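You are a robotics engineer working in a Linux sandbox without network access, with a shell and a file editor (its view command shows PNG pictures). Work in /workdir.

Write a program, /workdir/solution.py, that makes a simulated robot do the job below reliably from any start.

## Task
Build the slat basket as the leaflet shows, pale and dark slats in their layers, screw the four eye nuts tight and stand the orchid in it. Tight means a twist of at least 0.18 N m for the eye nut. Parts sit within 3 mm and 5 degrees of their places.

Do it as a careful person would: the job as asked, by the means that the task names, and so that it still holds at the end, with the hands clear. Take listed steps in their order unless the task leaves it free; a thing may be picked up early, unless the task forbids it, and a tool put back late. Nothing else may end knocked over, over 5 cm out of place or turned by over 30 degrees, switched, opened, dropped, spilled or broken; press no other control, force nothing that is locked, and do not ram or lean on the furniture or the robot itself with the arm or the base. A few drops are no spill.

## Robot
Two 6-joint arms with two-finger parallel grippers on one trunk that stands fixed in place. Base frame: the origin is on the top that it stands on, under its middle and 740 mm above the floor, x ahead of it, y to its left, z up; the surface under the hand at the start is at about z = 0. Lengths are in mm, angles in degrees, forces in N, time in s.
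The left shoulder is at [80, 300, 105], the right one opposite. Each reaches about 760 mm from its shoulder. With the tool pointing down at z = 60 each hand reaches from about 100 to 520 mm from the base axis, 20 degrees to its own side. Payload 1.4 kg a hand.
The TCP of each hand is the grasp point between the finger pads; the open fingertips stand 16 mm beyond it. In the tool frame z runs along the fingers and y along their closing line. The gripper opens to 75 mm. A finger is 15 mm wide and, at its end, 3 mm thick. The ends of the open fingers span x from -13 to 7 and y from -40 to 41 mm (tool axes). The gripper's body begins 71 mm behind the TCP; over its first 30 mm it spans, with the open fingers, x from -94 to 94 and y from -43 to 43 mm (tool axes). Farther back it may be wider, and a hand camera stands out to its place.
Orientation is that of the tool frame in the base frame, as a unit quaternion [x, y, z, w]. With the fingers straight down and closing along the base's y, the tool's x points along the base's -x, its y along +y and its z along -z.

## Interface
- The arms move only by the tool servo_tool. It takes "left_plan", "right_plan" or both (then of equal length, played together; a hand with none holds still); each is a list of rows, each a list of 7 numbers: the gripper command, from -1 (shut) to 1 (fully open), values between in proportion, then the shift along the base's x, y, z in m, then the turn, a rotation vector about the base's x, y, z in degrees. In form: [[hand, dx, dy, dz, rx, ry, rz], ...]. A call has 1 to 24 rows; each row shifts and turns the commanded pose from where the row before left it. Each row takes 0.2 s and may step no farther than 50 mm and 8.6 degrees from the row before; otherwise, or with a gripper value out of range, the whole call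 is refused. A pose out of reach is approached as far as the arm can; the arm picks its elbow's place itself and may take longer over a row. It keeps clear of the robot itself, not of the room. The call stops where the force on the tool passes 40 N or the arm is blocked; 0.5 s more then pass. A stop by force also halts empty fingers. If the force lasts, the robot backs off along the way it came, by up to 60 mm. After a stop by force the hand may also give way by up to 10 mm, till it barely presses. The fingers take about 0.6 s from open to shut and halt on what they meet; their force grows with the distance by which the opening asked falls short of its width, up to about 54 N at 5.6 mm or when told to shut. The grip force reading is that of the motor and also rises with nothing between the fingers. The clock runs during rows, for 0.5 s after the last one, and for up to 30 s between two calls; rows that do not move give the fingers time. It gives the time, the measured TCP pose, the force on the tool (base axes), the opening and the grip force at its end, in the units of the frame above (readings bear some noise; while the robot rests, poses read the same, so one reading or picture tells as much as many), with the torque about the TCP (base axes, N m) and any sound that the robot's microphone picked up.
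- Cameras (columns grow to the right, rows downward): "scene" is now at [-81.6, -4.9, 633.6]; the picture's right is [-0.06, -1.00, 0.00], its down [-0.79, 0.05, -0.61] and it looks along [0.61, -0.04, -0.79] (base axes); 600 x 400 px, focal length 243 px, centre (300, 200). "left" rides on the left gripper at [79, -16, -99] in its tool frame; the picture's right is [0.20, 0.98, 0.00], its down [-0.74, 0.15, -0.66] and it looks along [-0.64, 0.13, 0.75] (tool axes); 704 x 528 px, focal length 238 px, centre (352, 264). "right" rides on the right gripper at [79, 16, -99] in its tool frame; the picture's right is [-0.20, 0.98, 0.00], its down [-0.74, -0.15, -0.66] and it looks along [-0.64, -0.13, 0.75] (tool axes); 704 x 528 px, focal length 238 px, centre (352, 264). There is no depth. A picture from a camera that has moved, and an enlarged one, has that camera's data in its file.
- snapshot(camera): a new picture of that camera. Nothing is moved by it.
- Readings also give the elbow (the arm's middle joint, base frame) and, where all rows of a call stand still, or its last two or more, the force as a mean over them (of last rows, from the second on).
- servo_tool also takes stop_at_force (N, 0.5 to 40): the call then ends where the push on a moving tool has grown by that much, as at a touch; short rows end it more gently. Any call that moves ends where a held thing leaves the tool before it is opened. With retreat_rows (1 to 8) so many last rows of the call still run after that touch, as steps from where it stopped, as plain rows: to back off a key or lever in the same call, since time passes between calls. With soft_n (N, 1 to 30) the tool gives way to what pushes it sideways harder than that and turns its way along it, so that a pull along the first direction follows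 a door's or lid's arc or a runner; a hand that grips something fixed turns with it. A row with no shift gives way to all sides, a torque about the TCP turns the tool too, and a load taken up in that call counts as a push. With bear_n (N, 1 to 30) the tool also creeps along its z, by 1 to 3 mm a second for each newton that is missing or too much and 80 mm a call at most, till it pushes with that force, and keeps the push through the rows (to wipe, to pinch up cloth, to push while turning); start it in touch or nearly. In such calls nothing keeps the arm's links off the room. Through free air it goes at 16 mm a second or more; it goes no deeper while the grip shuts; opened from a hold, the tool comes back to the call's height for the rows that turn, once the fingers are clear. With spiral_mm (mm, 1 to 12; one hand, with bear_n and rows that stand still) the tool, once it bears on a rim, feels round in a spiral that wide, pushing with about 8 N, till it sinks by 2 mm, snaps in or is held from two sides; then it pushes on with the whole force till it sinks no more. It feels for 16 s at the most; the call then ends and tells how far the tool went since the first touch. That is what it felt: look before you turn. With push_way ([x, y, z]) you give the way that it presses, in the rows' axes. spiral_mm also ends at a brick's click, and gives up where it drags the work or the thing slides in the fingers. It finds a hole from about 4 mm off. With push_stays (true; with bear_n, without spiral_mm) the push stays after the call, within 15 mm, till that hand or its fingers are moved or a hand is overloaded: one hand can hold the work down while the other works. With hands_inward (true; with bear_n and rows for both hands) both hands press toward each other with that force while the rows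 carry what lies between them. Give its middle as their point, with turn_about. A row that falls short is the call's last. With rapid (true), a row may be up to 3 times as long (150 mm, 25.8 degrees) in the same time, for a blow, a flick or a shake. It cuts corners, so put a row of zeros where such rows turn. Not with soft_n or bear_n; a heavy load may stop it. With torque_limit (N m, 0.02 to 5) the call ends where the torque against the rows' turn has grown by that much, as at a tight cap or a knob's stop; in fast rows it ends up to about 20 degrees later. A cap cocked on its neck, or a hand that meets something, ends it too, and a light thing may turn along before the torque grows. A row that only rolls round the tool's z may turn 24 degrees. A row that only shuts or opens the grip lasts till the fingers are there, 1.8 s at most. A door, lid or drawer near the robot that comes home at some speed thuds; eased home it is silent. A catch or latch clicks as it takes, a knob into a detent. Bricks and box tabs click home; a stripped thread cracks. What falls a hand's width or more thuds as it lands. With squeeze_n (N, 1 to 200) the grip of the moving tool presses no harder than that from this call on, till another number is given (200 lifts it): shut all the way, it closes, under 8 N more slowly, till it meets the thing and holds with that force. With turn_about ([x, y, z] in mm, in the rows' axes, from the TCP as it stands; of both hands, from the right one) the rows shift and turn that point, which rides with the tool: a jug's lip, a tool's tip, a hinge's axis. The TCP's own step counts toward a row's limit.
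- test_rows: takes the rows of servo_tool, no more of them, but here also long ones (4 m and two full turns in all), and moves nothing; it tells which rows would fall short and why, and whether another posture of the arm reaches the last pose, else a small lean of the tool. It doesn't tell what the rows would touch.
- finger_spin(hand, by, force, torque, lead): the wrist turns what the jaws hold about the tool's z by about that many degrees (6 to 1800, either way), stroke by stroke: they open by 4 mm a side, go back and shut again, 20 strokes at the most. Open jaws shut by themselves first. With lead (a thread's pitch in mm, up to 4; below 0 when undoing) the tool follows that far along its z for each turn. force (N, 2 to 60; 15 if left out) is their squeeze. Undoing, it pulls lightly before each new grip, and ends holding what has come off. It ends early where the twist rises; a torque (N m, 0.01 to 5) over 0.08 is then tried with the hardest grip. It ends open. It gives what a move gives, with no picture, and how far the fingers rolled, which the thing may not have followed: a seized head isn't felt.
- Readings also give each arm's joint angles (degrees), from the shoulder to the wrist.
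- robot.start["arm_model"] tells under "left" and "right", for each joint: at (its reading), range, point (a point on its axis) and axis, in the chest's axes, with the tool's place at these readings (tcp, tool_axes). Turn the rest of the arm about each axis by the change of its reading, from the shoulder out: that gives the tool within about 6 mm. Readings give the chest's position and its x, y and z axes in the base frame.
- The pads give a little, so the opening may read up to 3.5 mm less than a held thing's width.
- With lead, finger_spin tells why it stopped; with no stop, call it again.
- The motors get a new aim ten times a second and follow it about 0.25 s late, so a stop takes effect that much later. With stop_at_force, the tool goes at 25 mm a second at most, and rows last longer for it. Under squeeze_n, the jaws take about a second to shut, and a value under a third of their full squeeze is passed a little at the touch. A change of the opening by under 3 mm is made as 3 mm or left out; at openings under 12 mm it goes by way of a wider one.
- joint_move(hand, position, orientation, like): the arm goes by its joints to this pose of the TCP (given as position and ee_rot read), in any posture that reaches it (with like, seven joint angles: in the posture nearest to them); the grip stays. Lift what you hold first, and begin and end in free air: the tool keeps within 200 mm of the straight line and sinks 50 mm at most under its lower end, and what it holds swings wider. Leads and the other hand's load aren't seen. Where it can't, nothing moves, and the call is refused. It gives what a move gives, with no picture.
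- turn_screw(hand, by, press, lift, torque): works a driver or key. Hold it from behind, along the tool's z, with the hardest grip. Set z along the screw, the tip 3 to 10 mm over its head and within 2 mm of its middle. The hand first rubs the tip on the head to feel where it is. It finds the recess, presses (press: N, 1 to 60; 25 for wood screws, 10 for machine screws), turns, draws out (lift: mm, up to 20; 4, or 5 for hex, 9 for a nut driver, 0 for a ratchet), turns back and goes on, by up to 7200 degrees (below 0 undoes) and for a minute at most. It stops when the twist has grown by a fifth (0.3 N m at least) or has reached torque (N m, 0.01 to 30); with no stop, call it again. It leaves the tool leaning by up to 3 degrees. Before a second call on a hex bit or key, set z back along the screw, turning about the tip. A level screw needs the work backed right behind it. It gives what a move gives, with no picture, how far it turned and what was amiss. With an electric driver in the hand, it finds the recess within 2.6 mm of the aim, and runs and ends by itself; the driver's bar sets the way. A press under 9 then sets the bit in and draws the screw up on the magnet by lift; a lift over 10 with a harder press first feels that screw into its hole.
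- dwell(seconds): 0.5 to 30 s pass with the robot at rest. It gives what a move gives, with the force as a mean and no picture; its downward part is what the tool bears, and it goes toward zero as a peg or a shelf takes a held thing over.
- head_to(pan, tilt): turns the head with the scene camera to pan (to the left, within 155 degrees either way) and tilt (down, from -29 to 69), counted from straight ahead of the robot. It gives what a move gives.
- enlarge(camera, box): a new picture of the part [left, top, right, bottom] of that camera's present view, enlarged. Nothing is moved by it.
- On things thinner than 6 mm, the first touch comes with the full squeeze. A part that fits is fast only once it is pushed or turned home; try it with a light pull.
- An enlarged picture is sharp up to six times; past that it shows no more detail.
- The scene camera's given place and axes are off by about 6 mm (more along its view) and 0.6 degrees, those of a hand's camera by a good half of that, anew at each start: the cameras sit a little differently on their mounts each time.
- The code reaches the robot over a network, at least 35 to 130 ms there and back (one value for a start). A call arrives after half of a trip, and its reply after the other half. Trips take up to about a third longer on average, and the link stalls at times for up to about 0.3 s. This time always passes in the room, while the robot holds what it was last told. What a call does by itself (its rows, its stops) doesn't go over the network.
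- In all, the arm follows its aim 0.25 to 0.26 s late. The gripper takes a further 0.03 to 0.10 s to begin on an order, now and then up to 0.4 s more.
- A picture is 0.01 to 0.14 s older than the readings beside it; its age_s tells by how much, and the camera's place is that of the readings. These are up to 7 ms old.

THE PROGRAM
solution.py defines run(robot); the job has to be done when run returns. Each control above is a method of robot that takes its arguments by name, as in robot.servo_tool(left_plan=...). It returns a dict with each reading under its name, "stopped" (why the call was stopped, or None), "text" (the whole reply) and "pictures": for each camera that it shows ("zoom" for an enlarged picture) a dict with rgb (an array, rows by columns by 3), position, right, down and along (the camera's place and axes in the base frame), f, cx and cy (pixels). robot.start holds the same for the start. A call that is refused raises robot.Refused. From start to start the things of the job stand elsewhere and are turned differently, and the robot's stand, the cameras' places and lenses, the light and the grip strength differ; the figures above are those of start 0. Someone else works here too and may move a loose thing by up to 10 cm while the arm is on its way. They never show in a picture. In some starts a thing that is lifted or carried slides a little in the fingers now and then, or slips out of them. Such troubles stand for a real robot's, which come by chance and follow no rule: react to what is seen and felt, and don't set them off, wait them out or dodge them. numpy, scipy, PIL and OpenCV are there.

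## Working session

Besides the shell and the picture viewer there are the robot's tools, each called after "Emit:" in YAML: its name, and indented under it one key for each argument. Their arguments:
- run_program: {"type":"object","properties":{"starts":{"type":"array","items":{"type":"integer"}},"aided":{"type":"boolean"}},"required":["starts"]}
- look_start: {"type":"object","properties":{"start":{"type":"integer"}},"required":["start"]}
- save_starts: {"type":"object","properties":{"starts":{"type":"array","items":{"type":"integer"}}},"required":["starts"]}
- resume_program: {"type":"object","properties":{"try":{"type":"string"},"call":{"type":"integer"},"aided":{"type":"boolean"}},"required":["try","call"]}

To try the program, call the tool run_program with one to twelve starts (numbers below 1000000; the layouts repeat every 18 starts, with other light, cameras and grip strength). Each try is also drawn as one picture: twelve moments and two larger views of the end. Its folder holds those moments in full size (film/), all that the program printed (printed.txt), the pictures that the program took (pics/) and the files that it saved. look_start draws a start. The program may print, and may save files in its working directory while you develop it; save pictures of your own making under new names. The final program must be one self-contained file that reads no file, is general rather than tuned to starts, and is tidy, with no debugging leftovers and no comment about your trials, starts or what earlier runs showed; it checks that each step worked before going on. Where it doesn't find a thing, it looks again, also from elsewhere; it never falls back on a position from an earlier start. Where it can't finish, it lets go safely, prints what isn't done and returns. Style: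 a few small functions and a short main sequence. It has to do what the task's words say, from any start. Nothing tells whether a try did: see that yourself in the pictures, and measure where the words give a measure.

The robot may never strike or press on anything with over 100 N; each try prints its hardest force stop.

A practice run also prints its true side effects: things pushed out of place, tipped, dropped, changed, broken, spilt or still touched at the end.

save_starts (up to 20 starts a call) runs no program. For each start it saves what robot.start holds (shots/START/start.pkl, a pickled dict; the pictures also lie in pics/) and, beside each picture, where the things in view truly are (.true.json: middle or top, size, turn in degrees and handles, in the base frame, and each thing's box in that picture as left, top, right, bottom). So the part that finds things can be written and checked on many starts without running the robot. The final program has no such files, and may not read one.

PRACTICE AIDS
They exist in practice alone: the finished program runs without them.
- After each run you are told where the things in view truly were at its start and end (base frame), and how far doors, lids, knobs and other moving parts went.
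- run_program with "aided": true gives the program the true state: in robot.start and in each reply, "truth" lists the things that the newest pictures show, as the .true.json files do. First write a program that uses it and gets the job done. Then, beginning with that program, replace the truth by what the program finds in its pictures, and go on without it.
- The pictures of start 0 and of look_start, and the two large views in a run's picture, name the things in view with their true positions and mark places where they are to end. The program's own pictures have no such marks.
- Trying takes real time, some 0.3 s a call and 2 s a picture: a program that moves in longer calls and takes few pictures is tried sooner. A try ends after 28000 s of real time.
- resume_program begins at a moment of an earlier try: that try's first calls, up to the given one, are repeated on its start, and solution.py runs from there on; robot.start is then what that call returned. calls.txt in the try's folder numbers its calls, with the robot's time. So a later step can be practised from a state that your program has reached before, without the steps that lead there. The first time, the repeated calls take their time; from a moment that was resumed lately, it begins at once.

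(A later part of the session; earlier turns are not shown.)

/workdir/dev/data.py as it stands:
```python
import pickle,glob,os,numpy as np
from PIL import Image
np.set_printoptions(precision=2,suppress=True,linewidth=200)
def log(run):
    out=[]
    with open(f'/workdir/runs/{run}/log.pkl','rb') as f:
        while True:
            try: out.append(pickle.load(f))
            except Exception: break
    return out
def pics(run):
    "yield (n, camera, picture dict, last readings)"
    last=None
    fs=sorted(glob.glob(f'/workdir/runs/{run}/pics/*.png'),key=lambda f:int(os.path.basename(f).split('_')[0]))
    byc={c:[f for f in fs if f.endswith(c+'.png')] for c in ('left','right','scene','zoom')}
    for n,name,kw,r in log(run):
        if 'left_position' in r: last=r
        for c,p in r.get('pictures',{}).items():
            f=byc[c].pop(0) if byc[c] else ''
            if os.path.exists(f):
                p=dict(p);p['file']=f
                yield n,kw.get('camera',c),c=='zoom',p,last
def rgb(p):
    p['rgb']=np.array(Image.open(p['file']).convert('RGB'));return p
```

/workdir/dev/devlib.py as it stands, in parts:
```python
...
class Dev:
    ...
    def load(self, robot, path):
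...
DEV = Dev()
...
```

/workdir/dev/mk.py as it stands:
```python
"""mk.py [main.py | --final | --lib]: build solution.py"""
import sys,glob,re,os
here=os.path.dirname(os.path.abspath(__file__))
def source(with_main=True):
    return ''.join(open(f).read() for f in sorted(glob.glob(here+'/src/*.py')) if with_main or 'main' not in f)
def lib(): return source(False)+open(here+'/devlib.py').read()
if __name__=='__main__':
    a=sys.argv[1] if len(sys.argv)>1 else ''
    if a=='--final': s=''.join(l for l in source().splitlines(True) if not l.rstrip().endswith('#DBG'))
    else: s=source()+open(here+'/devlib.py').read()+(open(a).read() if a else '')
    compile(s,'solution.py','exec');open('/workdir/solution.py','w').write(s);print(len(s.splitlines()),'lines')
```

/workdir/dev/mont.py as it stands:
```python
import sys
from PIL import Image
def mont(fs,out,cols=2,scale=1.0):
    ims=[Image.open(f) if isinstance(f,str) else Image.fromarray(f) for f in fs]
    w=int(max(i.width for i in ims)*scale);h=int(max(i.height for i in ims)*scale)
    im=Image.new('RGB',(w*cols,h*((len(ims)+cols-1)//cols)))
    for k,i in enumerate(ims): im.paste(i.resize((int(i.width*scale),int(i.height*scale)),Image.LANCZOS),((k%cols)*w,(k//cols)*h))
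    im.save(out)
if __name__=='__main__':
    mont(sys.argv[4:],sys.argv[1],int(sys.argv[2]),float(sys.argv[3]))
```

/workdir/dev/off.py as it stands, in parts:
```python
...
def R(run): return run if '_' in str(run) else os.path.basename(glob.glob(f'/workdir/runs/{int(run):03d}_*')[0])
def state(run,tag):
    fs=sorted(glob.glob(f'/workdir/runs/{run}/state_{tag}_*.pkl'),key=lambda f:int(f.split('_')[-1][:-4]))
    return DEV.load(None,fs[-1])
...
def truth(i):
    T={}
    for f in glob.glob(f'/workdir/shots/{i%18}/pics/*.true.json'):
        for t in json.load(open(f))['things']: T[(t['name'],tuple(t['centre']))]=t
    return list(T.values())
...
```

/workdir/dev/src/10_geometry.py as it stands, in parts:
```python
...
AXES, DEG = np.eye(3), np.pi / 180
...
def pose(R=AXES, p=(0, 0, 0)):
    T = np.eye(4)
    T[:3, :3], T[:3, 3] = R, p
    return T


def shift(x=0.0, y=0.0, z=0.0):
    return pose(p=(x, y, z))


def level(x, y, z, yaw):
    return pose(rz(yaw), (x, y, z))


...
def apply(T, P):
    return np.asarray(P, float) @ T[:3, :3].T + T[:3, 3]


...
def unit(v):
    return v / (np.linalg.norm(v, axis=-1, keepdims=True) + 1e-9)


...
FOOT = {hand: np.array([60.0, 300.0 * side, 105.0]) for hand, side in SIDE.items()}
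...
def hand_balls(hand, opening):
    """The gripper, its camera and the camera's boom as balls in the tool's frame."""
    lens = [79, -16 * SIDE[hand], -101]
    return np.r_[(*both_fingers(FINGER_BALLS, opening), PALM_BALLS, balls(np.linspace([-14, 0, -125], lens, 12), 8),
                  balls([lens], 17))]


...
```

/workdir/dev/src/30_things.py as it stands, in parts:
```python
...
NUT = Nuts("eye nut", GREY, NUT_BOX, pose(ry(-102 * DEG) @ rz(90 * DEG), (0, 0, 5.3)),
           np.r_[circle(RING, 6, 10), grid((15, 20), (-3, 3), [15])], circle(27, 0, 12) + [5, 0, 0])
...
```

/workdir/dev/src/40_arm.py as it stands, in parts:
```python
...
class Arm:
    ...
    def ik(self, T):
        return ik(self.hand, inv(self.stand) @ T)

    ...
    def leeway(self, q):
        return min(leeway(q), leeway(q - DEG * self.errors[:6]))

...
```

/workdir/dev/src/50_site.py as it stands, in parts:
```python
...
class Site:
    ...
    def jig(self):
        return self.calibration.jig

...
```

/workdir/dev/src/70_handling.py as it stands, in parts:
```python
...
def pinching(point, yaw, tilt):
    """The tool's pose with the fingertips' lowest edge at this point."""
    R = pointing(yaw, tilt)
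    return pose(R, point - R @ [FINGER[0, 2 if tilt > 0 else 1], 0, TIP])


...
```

View /workdir/start0/pics/000_scene.png

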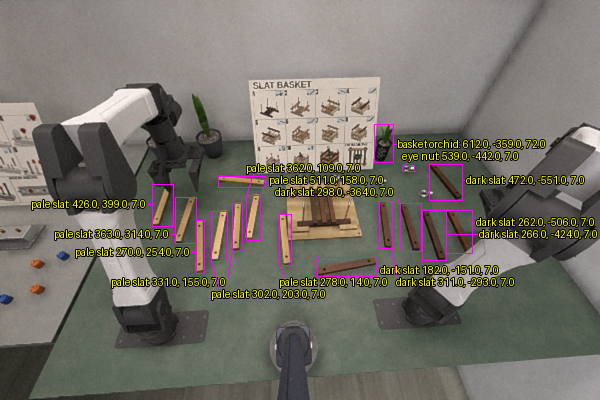

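```bash
cd /workdir/dev && cat > t.py <<'E'
import sys; sys.path.insert(0,'/workdir/dev')
from off import *
for i in range(18):
    T=truth(i)
    s=''
    for t in T:
        if 'nut' in t['name'] or 'orchid' in t['name']:
            c=np.array(t['centre']); 
            h='left' if c[1]>0 else 'right'; d=c[:2]-FOOT[h][:2]
            s+=f" {t['name'][:3]}({c[0]:.0f},{c[1]:.0f} r{np.hypot(*d):.0f} a{np.degrees(np.arctan2(d[1],d[0])):.0f} t{t.get('turn',t.get('yaw'))})"
    print(i,s)
print(T[0]); print([t for t in T if 'orchid' in t['name']], [t for t in T if 'nut' in t['name']][:1])
print({t['name'] for t in T})
E
python3 t.py; cat /workdir/runs/017_start0/say.txt | head -60
```

```text
0  bas(612,-359 r555 a-6 t-1.0) eye(539,-442 r500 a-17 t162.0)
1  bas(450,-543 r460 a-32 t-100.0) eye(661,-402 r610 a-10 t-93.0)
2  bas(492,-514 r482 a-26 t-10.0) eye(404,-284 r344 a3 t96.0)
3  bas(472,-681 r561 a-43 t-26.0) eye(539,-579 r554 a-30 t139.0)
4  bas(566,-604 r590 a-31 t-79.0) eye(406,-678 r512 a-48 t-16.0)
5  bas(473,-479 r450 a-23 t-14.0) eye(360,-416 r322 a-21 t-9.0)
6  bas(558,-535 r551 a-25 t-43.0) eye(378,-623 r453 a-45 t-91.0)
7  bas(353,-289 r293 a2 t89.0) eye(387,-171 r352 a22 t160.0)
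8  bas(216,-581 r321 a-61 t-156.0) eye(451,-458 r422 a-22 t32.0)
9  bas(273,-564 r339 a-51 t111.0) eye(416,-230 r363 a11 t-85.0)
10  bas(543,-492 r520 a-22 t18.0) eye(352,-422 r316 a-23 t16.0)
11  bas(461,-460 r432 a-22 t-80.0) eye(503,-31 r518 a31 t-21.0)
12  bas(656,-400 r604 a-10 t-66.0) eye(524,-321 r464 a-3 t155.0)
13  bas(610,-476 r577 a-18 t-7.0) eye(576,-581 r588 a-29 t-1.0)
14  bas(548,-388 r496 a-10 t-168.0) eye(482,24 r504 a-33 t-134.0)
15  bas(475,-532 r475 a-29 t-6.0) eye(137,-472 r188 a-66 t45.0)
16  bas(549,-528 r540 a-25 t-172.0) eye(536,-381 r483 a-10 t-35.0)
17  bas(535,-407 r487 a-13 t-17.0) eye(642,-406 r592 a-10 t-126.0)
{'name': 'pale slat', 'centre': [502.0, 277.0, 7.0], 'size': [160.0, 18.0, 14.0], 'yaw': 74.0, 'tilt': 0, 'foot_top_z': [0.0, 14.0], 'box': [246, 228, 385, 297]}
[{'name': 'basket orchid', 'centre': [535.0, -407.0, 72.0], 'size': [79.0, 52.0, 144.0], 'yaw': -17.0, 'tilt': 0, 'foot_top_z': [0.0, 144.0]}] [{'name': 'eye nut', 'centre': [642.0, -406.0, 7.0], 'size': [28.0, 18.0, 39.0], 'yaw': -126.0, 'tilt': 102, 'foot_top_z': [-6.0, 20.0]}]
{'basket orchid', 'pale slat', 'dark slat', 'eye nut'}
[140 187s 0r] move pale slat right 0.96 [353.39 107.24] [ 369.64 -165.45   28.8 ] [ 0.64 13.76] 20.0
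[142 193s 3r]  confirm 1.0 [ 0.97  3.93 -0.02] 6.81 0.95
[144 197s 5r]   arrive 1.51 [-0.71 -0.05 -3.79]
[145 199s 6r]   arrive 1.83 [-1.61 -0.04 -2.47]
[146 201s 7r]   arrive 1.21 [0.88 0.01 2.4 ]
[148 204s 8r]  pick right [ 0.44 -0.49  0.14] 17.0
[150 207s 11r]  held 0.88 57 [ 0.55 -0.03  1.01  0.02  0.32 -0.09]
[152 213s 16r]  sight 0.91 262 [-0.19 -0.43  0.42  0.24  0.09 -0.14] 0.88 179 [-0.05 -0.   -0.07 -0.01  0.02  0.04]
[153 215s 17r]   arrive 0.86 [ 0.41  0.27  2.02  0.4  -0.44  1.51]
[154 215s 18r]  sight 0.89 265 [ 0.43 -0.54  0.25  0.15 -0.07 -0.12] 0.87 181 [-0.02  0.02 -0.08 -0.01  0.02 -0.  ]
[155 217s 19r]   arrive 1.06 [0.5  0.77 1.53 0.5  0.57 1.44]
[156 219s 20r]   arrive 0.71 [-0.69  0.16  0.01 -0.69  0.08 -0.07]
[157 222s 22r]  probe [0. 0.] 0.48 [1.  1.1 0.5] [ 0.23 -0.62  0.64  0.23 -0.66  0.31]
[158 227s 25r]  down 0.0 [ 0.22 -0.82  2.5 ] [-0.8  0.1 -0.9]
[161 232s 28r]  sight 0.86 344 [ 0.16 -0.24  0.26 -0.02  0.    0.08] 0.8 215 [ 0.14 -0.08 -0.09 -0.04  0.01  0.13]
[161 232s 28r] saved slat 161
[161 232s 29r] move pale slat left 2.6 [321.74 153.39] [369.81 -41.45  28.8 ] [-1.17 13.73] 26.0
[164 238s 32r]  confirm 1.0 [-0.11  1.52 -0.34] 6.54 0.0
[166 242s 33r]   arrive 1.52 [ 1.09 -0.94  1.42]
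[167 244s 33r]   arrive 1.17 [-0.01 -1.02  1.62]
[169 247s 35r]  pick left [-0.58  1.16  0.12] 16.7
[171 250s 37r]  held 0.79 56 [ 0.58 -0.17  2.03  0.03 -0.4  -0.16]
[173 253s 40r]  sight 0.92 197 [ 0.09 -1.33  0.15 -0.25  0.44 -0.1 ] 0.87 130 [ 0.05  0.02  0.04 -0.01 -0.    0.11]
[174 255s 41r]   arrive 2.13 [-1.37  0.96 -2.16 -1.38  1.27 -2.9 ]
[175 258s 43r]   arrive 1.0 [ 0.15 -0.88 -1.3   0.15 -0.4  -1.31]
[176 258s 43r]  sight 0.94 215 [ 0.99 -0.34  0.37 -0.07  0.28  0.12] 0.92 149 [ 0.18  0.04  0.02  0.01 -0.01  0.12]
[177 260s 45r]   arrive 1.26 [ 0.51  0.55 -2.52  0.51  0.69 -2.63]
[178 262s 46r]   arrive 0.58 [-0.28 -0.35 -0.24 -0.28 -0.5  -0.34]
[179 266s 47r]  probe [0. 0.] -0.52 [ 3.9 -6.1  3.2] [ 0.18  0.41 -0.59  0.18  0.44 -0.45]
[180 270s 50r]  down 0.0 [-0.2   1.29  3.62] [ 0.1 -1.   0.3]
[183 276s 53r]  sight 0.81 288 [ 1.6  -0.05 -0.03 -0.59  0.53  0.  ] 0.73 179 [ 0.13  0.15 -0.01  0.04  0.01  0.26]
[183 276s 53r] saved slat 183
[183 276s 53r] move pale slat left 2.89 [269.59  17.57] [ 431.73 -103.54   42.8 ] [-45.31  12.93] 40.0
[186 282s 56r]  confirm 1.0 [-0.9  -3.37 -0.9 ] 6.28 0.0
[188 285s 57r]   arrive 2.05 [-0.08 -1.3   4.51]
[189 287s 58r]   arrive 1.28 [0.85 0.1  2.7 ]
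[191 291s 59r]  pick left [ 0.41 -0.05  1.34] 16.7
[193 293s 61r]  held 0.67 55 [-0.64 -0.09 -0.57  0.02  0.28  0.22]
[196 302s 68r]  sight 0.8 282 [ 1.77  0.51 -0.4  -0.63  0.36 -0.04] 0.72 184 [ 0.05  0.03  0.08 -0.04 -0.    0.08]
[197 304s 69r]   arrive 3.58 [-1.06  2.08 -5.56 -0.89  2.08 -7.93]
[198 307s 71r]   arrive 0.89 [-0.64  0.1  -1.04 -0.84  0.1  -0.75]
[199 307s 72r]  sight 0.86 249 [ 2.33  0.43 -0.14 -0.7   0.04 -0.05] 0.82 171 [ 0.17  0.12  0.1  -0.04  0.01 -0.03]
[200 309s 73r]   arrive 0.65 [-0.64  0.12 -0.18 -0.58  0.11 -0.28]
[201 312s 75r]  probe [0. 0.] -1.19 [-3.1  0.2 -1.2] [-0.59  0.47 -1.18 -0.64  0.47 -1.26]
[202 316s 77r]  down 5.0 [0.21 0.89 1.53] [ 0.7 -1.   0.2]
[205 322s 80r]  sight 0.81 247 [ 1.36 -1.09 -1.32 -0.71  0.52 -0.38] 0.69 159 [ 0.09  0.08  0.11 -0.03  0.   -0.18]
[205 322s 80r] saved slat 205
[205 322s 80r] move pale slat left 0.94 [289.13 201.13] [ 307.73 -103.37   42.8 ] [-1.17 13.73] 26.0
[208 328s 84r]  confirm 1.0 [ 4.88  3.01 -2.42] 6.82 0.0
[210 332s 85r]   arrive 2.8 [ 1.43 -1.54  5.28]
[211 334s 86r]   arrive 1.31 [0.57 1.17 0.34]
[213 337s 87r]  pick left [0.53 0.38 0.74] 16.7
[215 340s 89r]  held 0.93 56 [-0.84  0.03  0.48 -0.   -0.06  0.17]
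[218 347s 94r]  sight 0.89 295 [ 0.32  0.35  1.47  0.1  -0.25 -0.29] 0.85 179 [-0.03  0.06 -0.07  0.01  0.   -0.11]
[219 349s 95r]   arrive 3.44 [-2.58  0.92 -4.59 -2.52  0.93 -6.13]
[220 351s 96r]   arrive 1.67 [ 1.63 -0.29  0.64  1.32 -0.28  0.76]
[221 351s 97r]  sight 0.89 242 [ 1.93  1.73  1.62  0.09  0.04 -0.16] 0.85 173 [ 0.02  0.08 -0.07  0.01 -0.   -0.11]
[222 354s 98r]   arrive 0.6 [-0.36 -0.2   0.09 -0.57 -0.2   0.04]
[223 357s 100r]  probe [0. 0.] 0.14 [ 2.  -2.9  2.5] [1.73 0.02 0.08 1.9  0.02 0.21]
[224 361s 103r]  down 5.0 [0.18 0.04 2.19] [ 3.  -4.7  1.4]
```

```bash
cd /workdir/dev && ls ../runs | tail -14; for r in 020 021 022 023; do ls ../runs/${r}_start0/pics | grep -v json | tr '\n' ' '; echo; done; cat ../runs/021_start0/say.txt | cut -c1-220 | head -40
```

```text
014_start0
015_start0
016_start0
017_start0
018_start0
019_start0
020_start0
021_start0
022_start0
023_start0
024_start0
025_start0
026_start0
027_start0
517_right.png 521_right.png 528_right.png 538_right.png 539_zoom.png 541_right.png 542_zoom.png 
543_zoom.png 544_zoom.png 548_zoom.png 550_zoom.png 553_zoom.png 558_right.png 560_right.png 561_zoom.png 
563_zoom.png 568_zoom.png 570_zoom.png 572_zoom.png 574_zoom.png 576_zoom.png 578_zoom.png 
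564_zoom.png 582_zoom.png 600_zoom.png 618_zoom.png 635_zoom.png 653_zoom.png 659_zoom.png 
[487 877s 1r] 0.72 [  -1.48   -0.42    0.     -0.     -0.   -178.43]
[489 881s 2r]   arrive 1.4 [ 0.98 -0.31  2.72]
[490 882s 2r]   arrive 0.15 [ 0.01 -0.15 -0.11]
[492 885s 4r]   settle [-0.9  -0.06 -0.25] [-0.5  2.2  0.1]
[492 885s 4r]   settle [-0.9  -0.06 -0.25] [-0.5  2.2  0.1]
[494 887s 5r] 5.4 [ 0.02  0.89 -0.29  0.   -0.   -0.  ]
[499 900s 16r]   arrive 1.67 [-1.56 -0.61 -0.07]
[500 902s 17r]   arrive 0.88 [ 0.14 -0.09 -2.45]
[501 902s 18r]  sight 0.73 364 [ 0.71 -0.87  0.41  0.23  0.07 -0.02] 0.68 322 [-0.43 -0.15  0.08 -0.02  0.   -0.18]
[502 904s 20r]   arrive 0.74 [-0.11 -0.65 -0.97]
[504 904s 21r] saved over 504
```

```bash
cd /workdir/dev && python3 mont.py /tmp/m.png 2 1.0 ../runs/021_start0/pics/{544_zoom,553_zoom,560_right,561_zoom}.png
```

```text
(no output)
```

View /tmp/m.png

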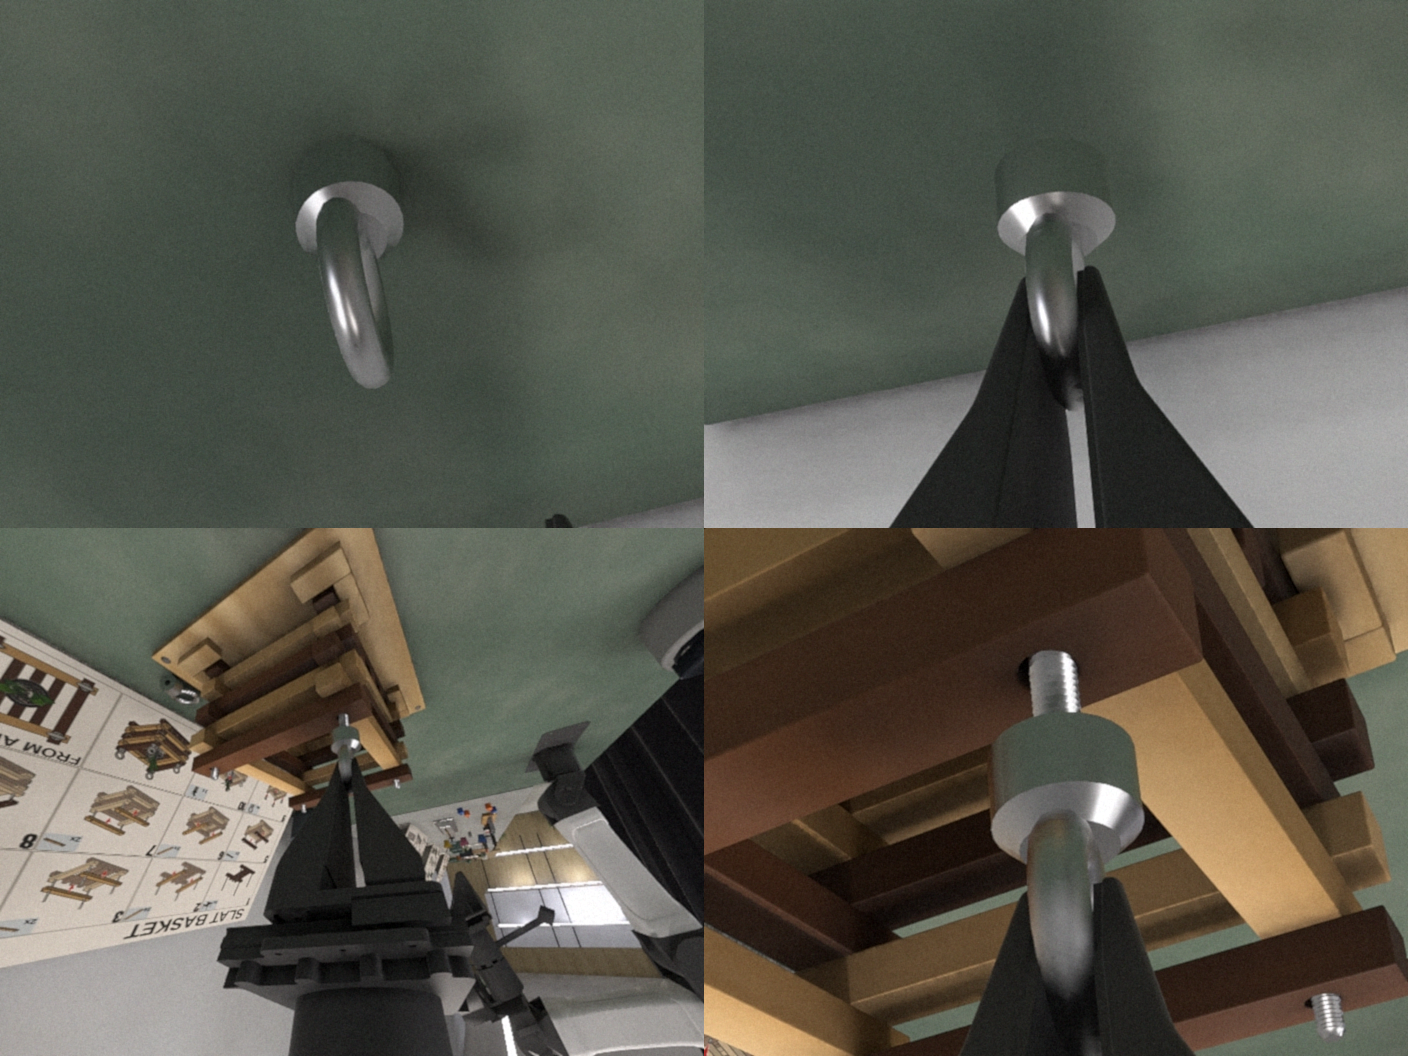

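```bash
cd /workdir/dev && cat > t.py <<'E'
import sys; sys.path.insert(0,'/workdir/dev')
from off import *
site=DEV.load(None,'st/stack0_462.pkl'); R=site.arms[1]
def best(r,yaw,As,tilts=(10,25,40,55)):
    out=[]
    for a in As:
        for t in tilts:
            T=level(*R.foot[:2],0,-20*DEG)@level(r,0,0,(yaw+a)*DEG)@pinching((0,0,1),0,t)
            top=shift(*50*unit(AXES[2]-.6*T[:3,2]))@T
            l=min(R.leeway(R.ik(T)),R.leeway(R.ik(top)))
            own=hand_balls('right',46);z=(apply(T,own[:,:3])[:,2]-own[:,3]).min()
            if l>4 and z>0: out.append((t,-l))
    return f'{min(out)[0]:3d}' if out else '  .'
for As in ((0,180),(0,30,-30,180,150,210)):
  print('    ',''.join(f'{y:4d}' for y in range(0,181,15)))
  for r in (160,190,240,300,400,460,500,540,580,610,640,670):
    print(r,' ',' '.join(best(r,y,As) for y in range(0,181,15)))
print([(t.kind.name,t.pose[:2,3].round(),round(t.score,2)) for t in site.things])
for r in ('013_start1','013_start3','013_start11','013_start14','012_start7'):
    s=state(r,'survey'); print(r,[(round(np.linalg.norm(t.pose[:2,3]-R.foot[:2])),t.pose[:2,3].round().tolist()) for t in s.things if t.kind is NUT], s.jig[:2,3])
E
python3 t.py
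```

```text
        0  15  30  45  60  75  90 105 120 135 150 165 180
160    10  10  10  10  10  10  10  10  10  10  10  10  10
190    10  10  10  10  10  10  10  10  10  10  10  10  10
240    10  10  10  10  10  10  10  10  10  10  10  10  10
300    10  10  10  10  10  10  10  10  10  10  10  10  10
400    10  10  10  10  10  10  10  10  10  10  10  10  10
460    10  10  10  10  10  10  10  10  10  10  10  10  10
500    25  25  25  25  25  40   .  40  25  25  25  25  25
540    25  25  25  40  40   .   .   .  40  40  25  25  25
580    40  40  40  40   .   .   .   .   .  40  40  40  40
610    40  40  40   .   .   .   .   .   .   .  40  40  40
640     .   .   .   .   .   .   .   .   .   .   .   .   .
670     .   .   .   .   .   .   .   .   .   .   .   .   .
        0  15  30  45  60  75  90 105 120 135 150 165 180
160    10  10  10  10  10  10  10  10  10  10  10  10  10
190    10  10  10  10  10  10  10  10  10  10  10  10  10
240    10  10  10  10  10  10  10  10  10  10  10  10  10
300    10  10  10  10  10  10  10  10  10  10  10  10  10
400    10  10  10  10  10  10  10  10  10  10  10  10  10
460    10  10  10  10  10  10  10  10  10  10  10  10  10
500    25  25  25  25  25  25  25  25  25  25  25  25  25
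540    25  25  25  25  25  40  40  40  25  25  25  25  25
580    40  40  40  40  40  40   .  40  40  40  40  40  40
610    40  40  40  40  40   .   .   .  40  40  40  40  40
640     .   .   .   .   .   .   .   .   .   .   .   .   .
670     .   .   .   .   .   .   .   .   .   .   .   .   .
[('eye nut', array([ 468., -331.]), np.float64(0.63)), ('eye nut', array([ 411., -453.]), np.float64(0.58)), ('eye nut', array([ 499., -167.]), np.float64(0.51)), ('eye nut', array([ 534., -438.]), np.float64(0.48)), ('orchid', array([ 600., -358.]), np.float64(0.58))]
013_start1 [(311, [361.0, -227.0]), (587, [637.0, -400.0]), (366, [425.0, -314.0]), (392, [444.0, -225.0])] [ 364.  -104.1]
013_start3 [(479, [516.0, -446.0]), (142, [200.0, -304.0]), (552, [540.0, -573.0]), (616, [664.0, -417.0])] [ 376.18 -204.33]
013_start11 [(442, [501.0, -315.0]), (519, [502.0, -31.0]), (499, [536.0, -446.0]), (572, [619.0, -416.0])] [ 381.9  -100.84]
013_start14 [(501, [502.0, -534.0]), (492, [537.0, -184.0]), (513, [542.0, -475.0]), (537, [484.0, 28.0])] [ 386.61 -101.97]
012_start7 [(559, [500.0, 42.0]), (515, [535.0, -104.0]), (520, [571.0, -211.0]), (359, [392.0, -167.0]), (767, [693.0, 130.0])] [384.24 191.96]
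```

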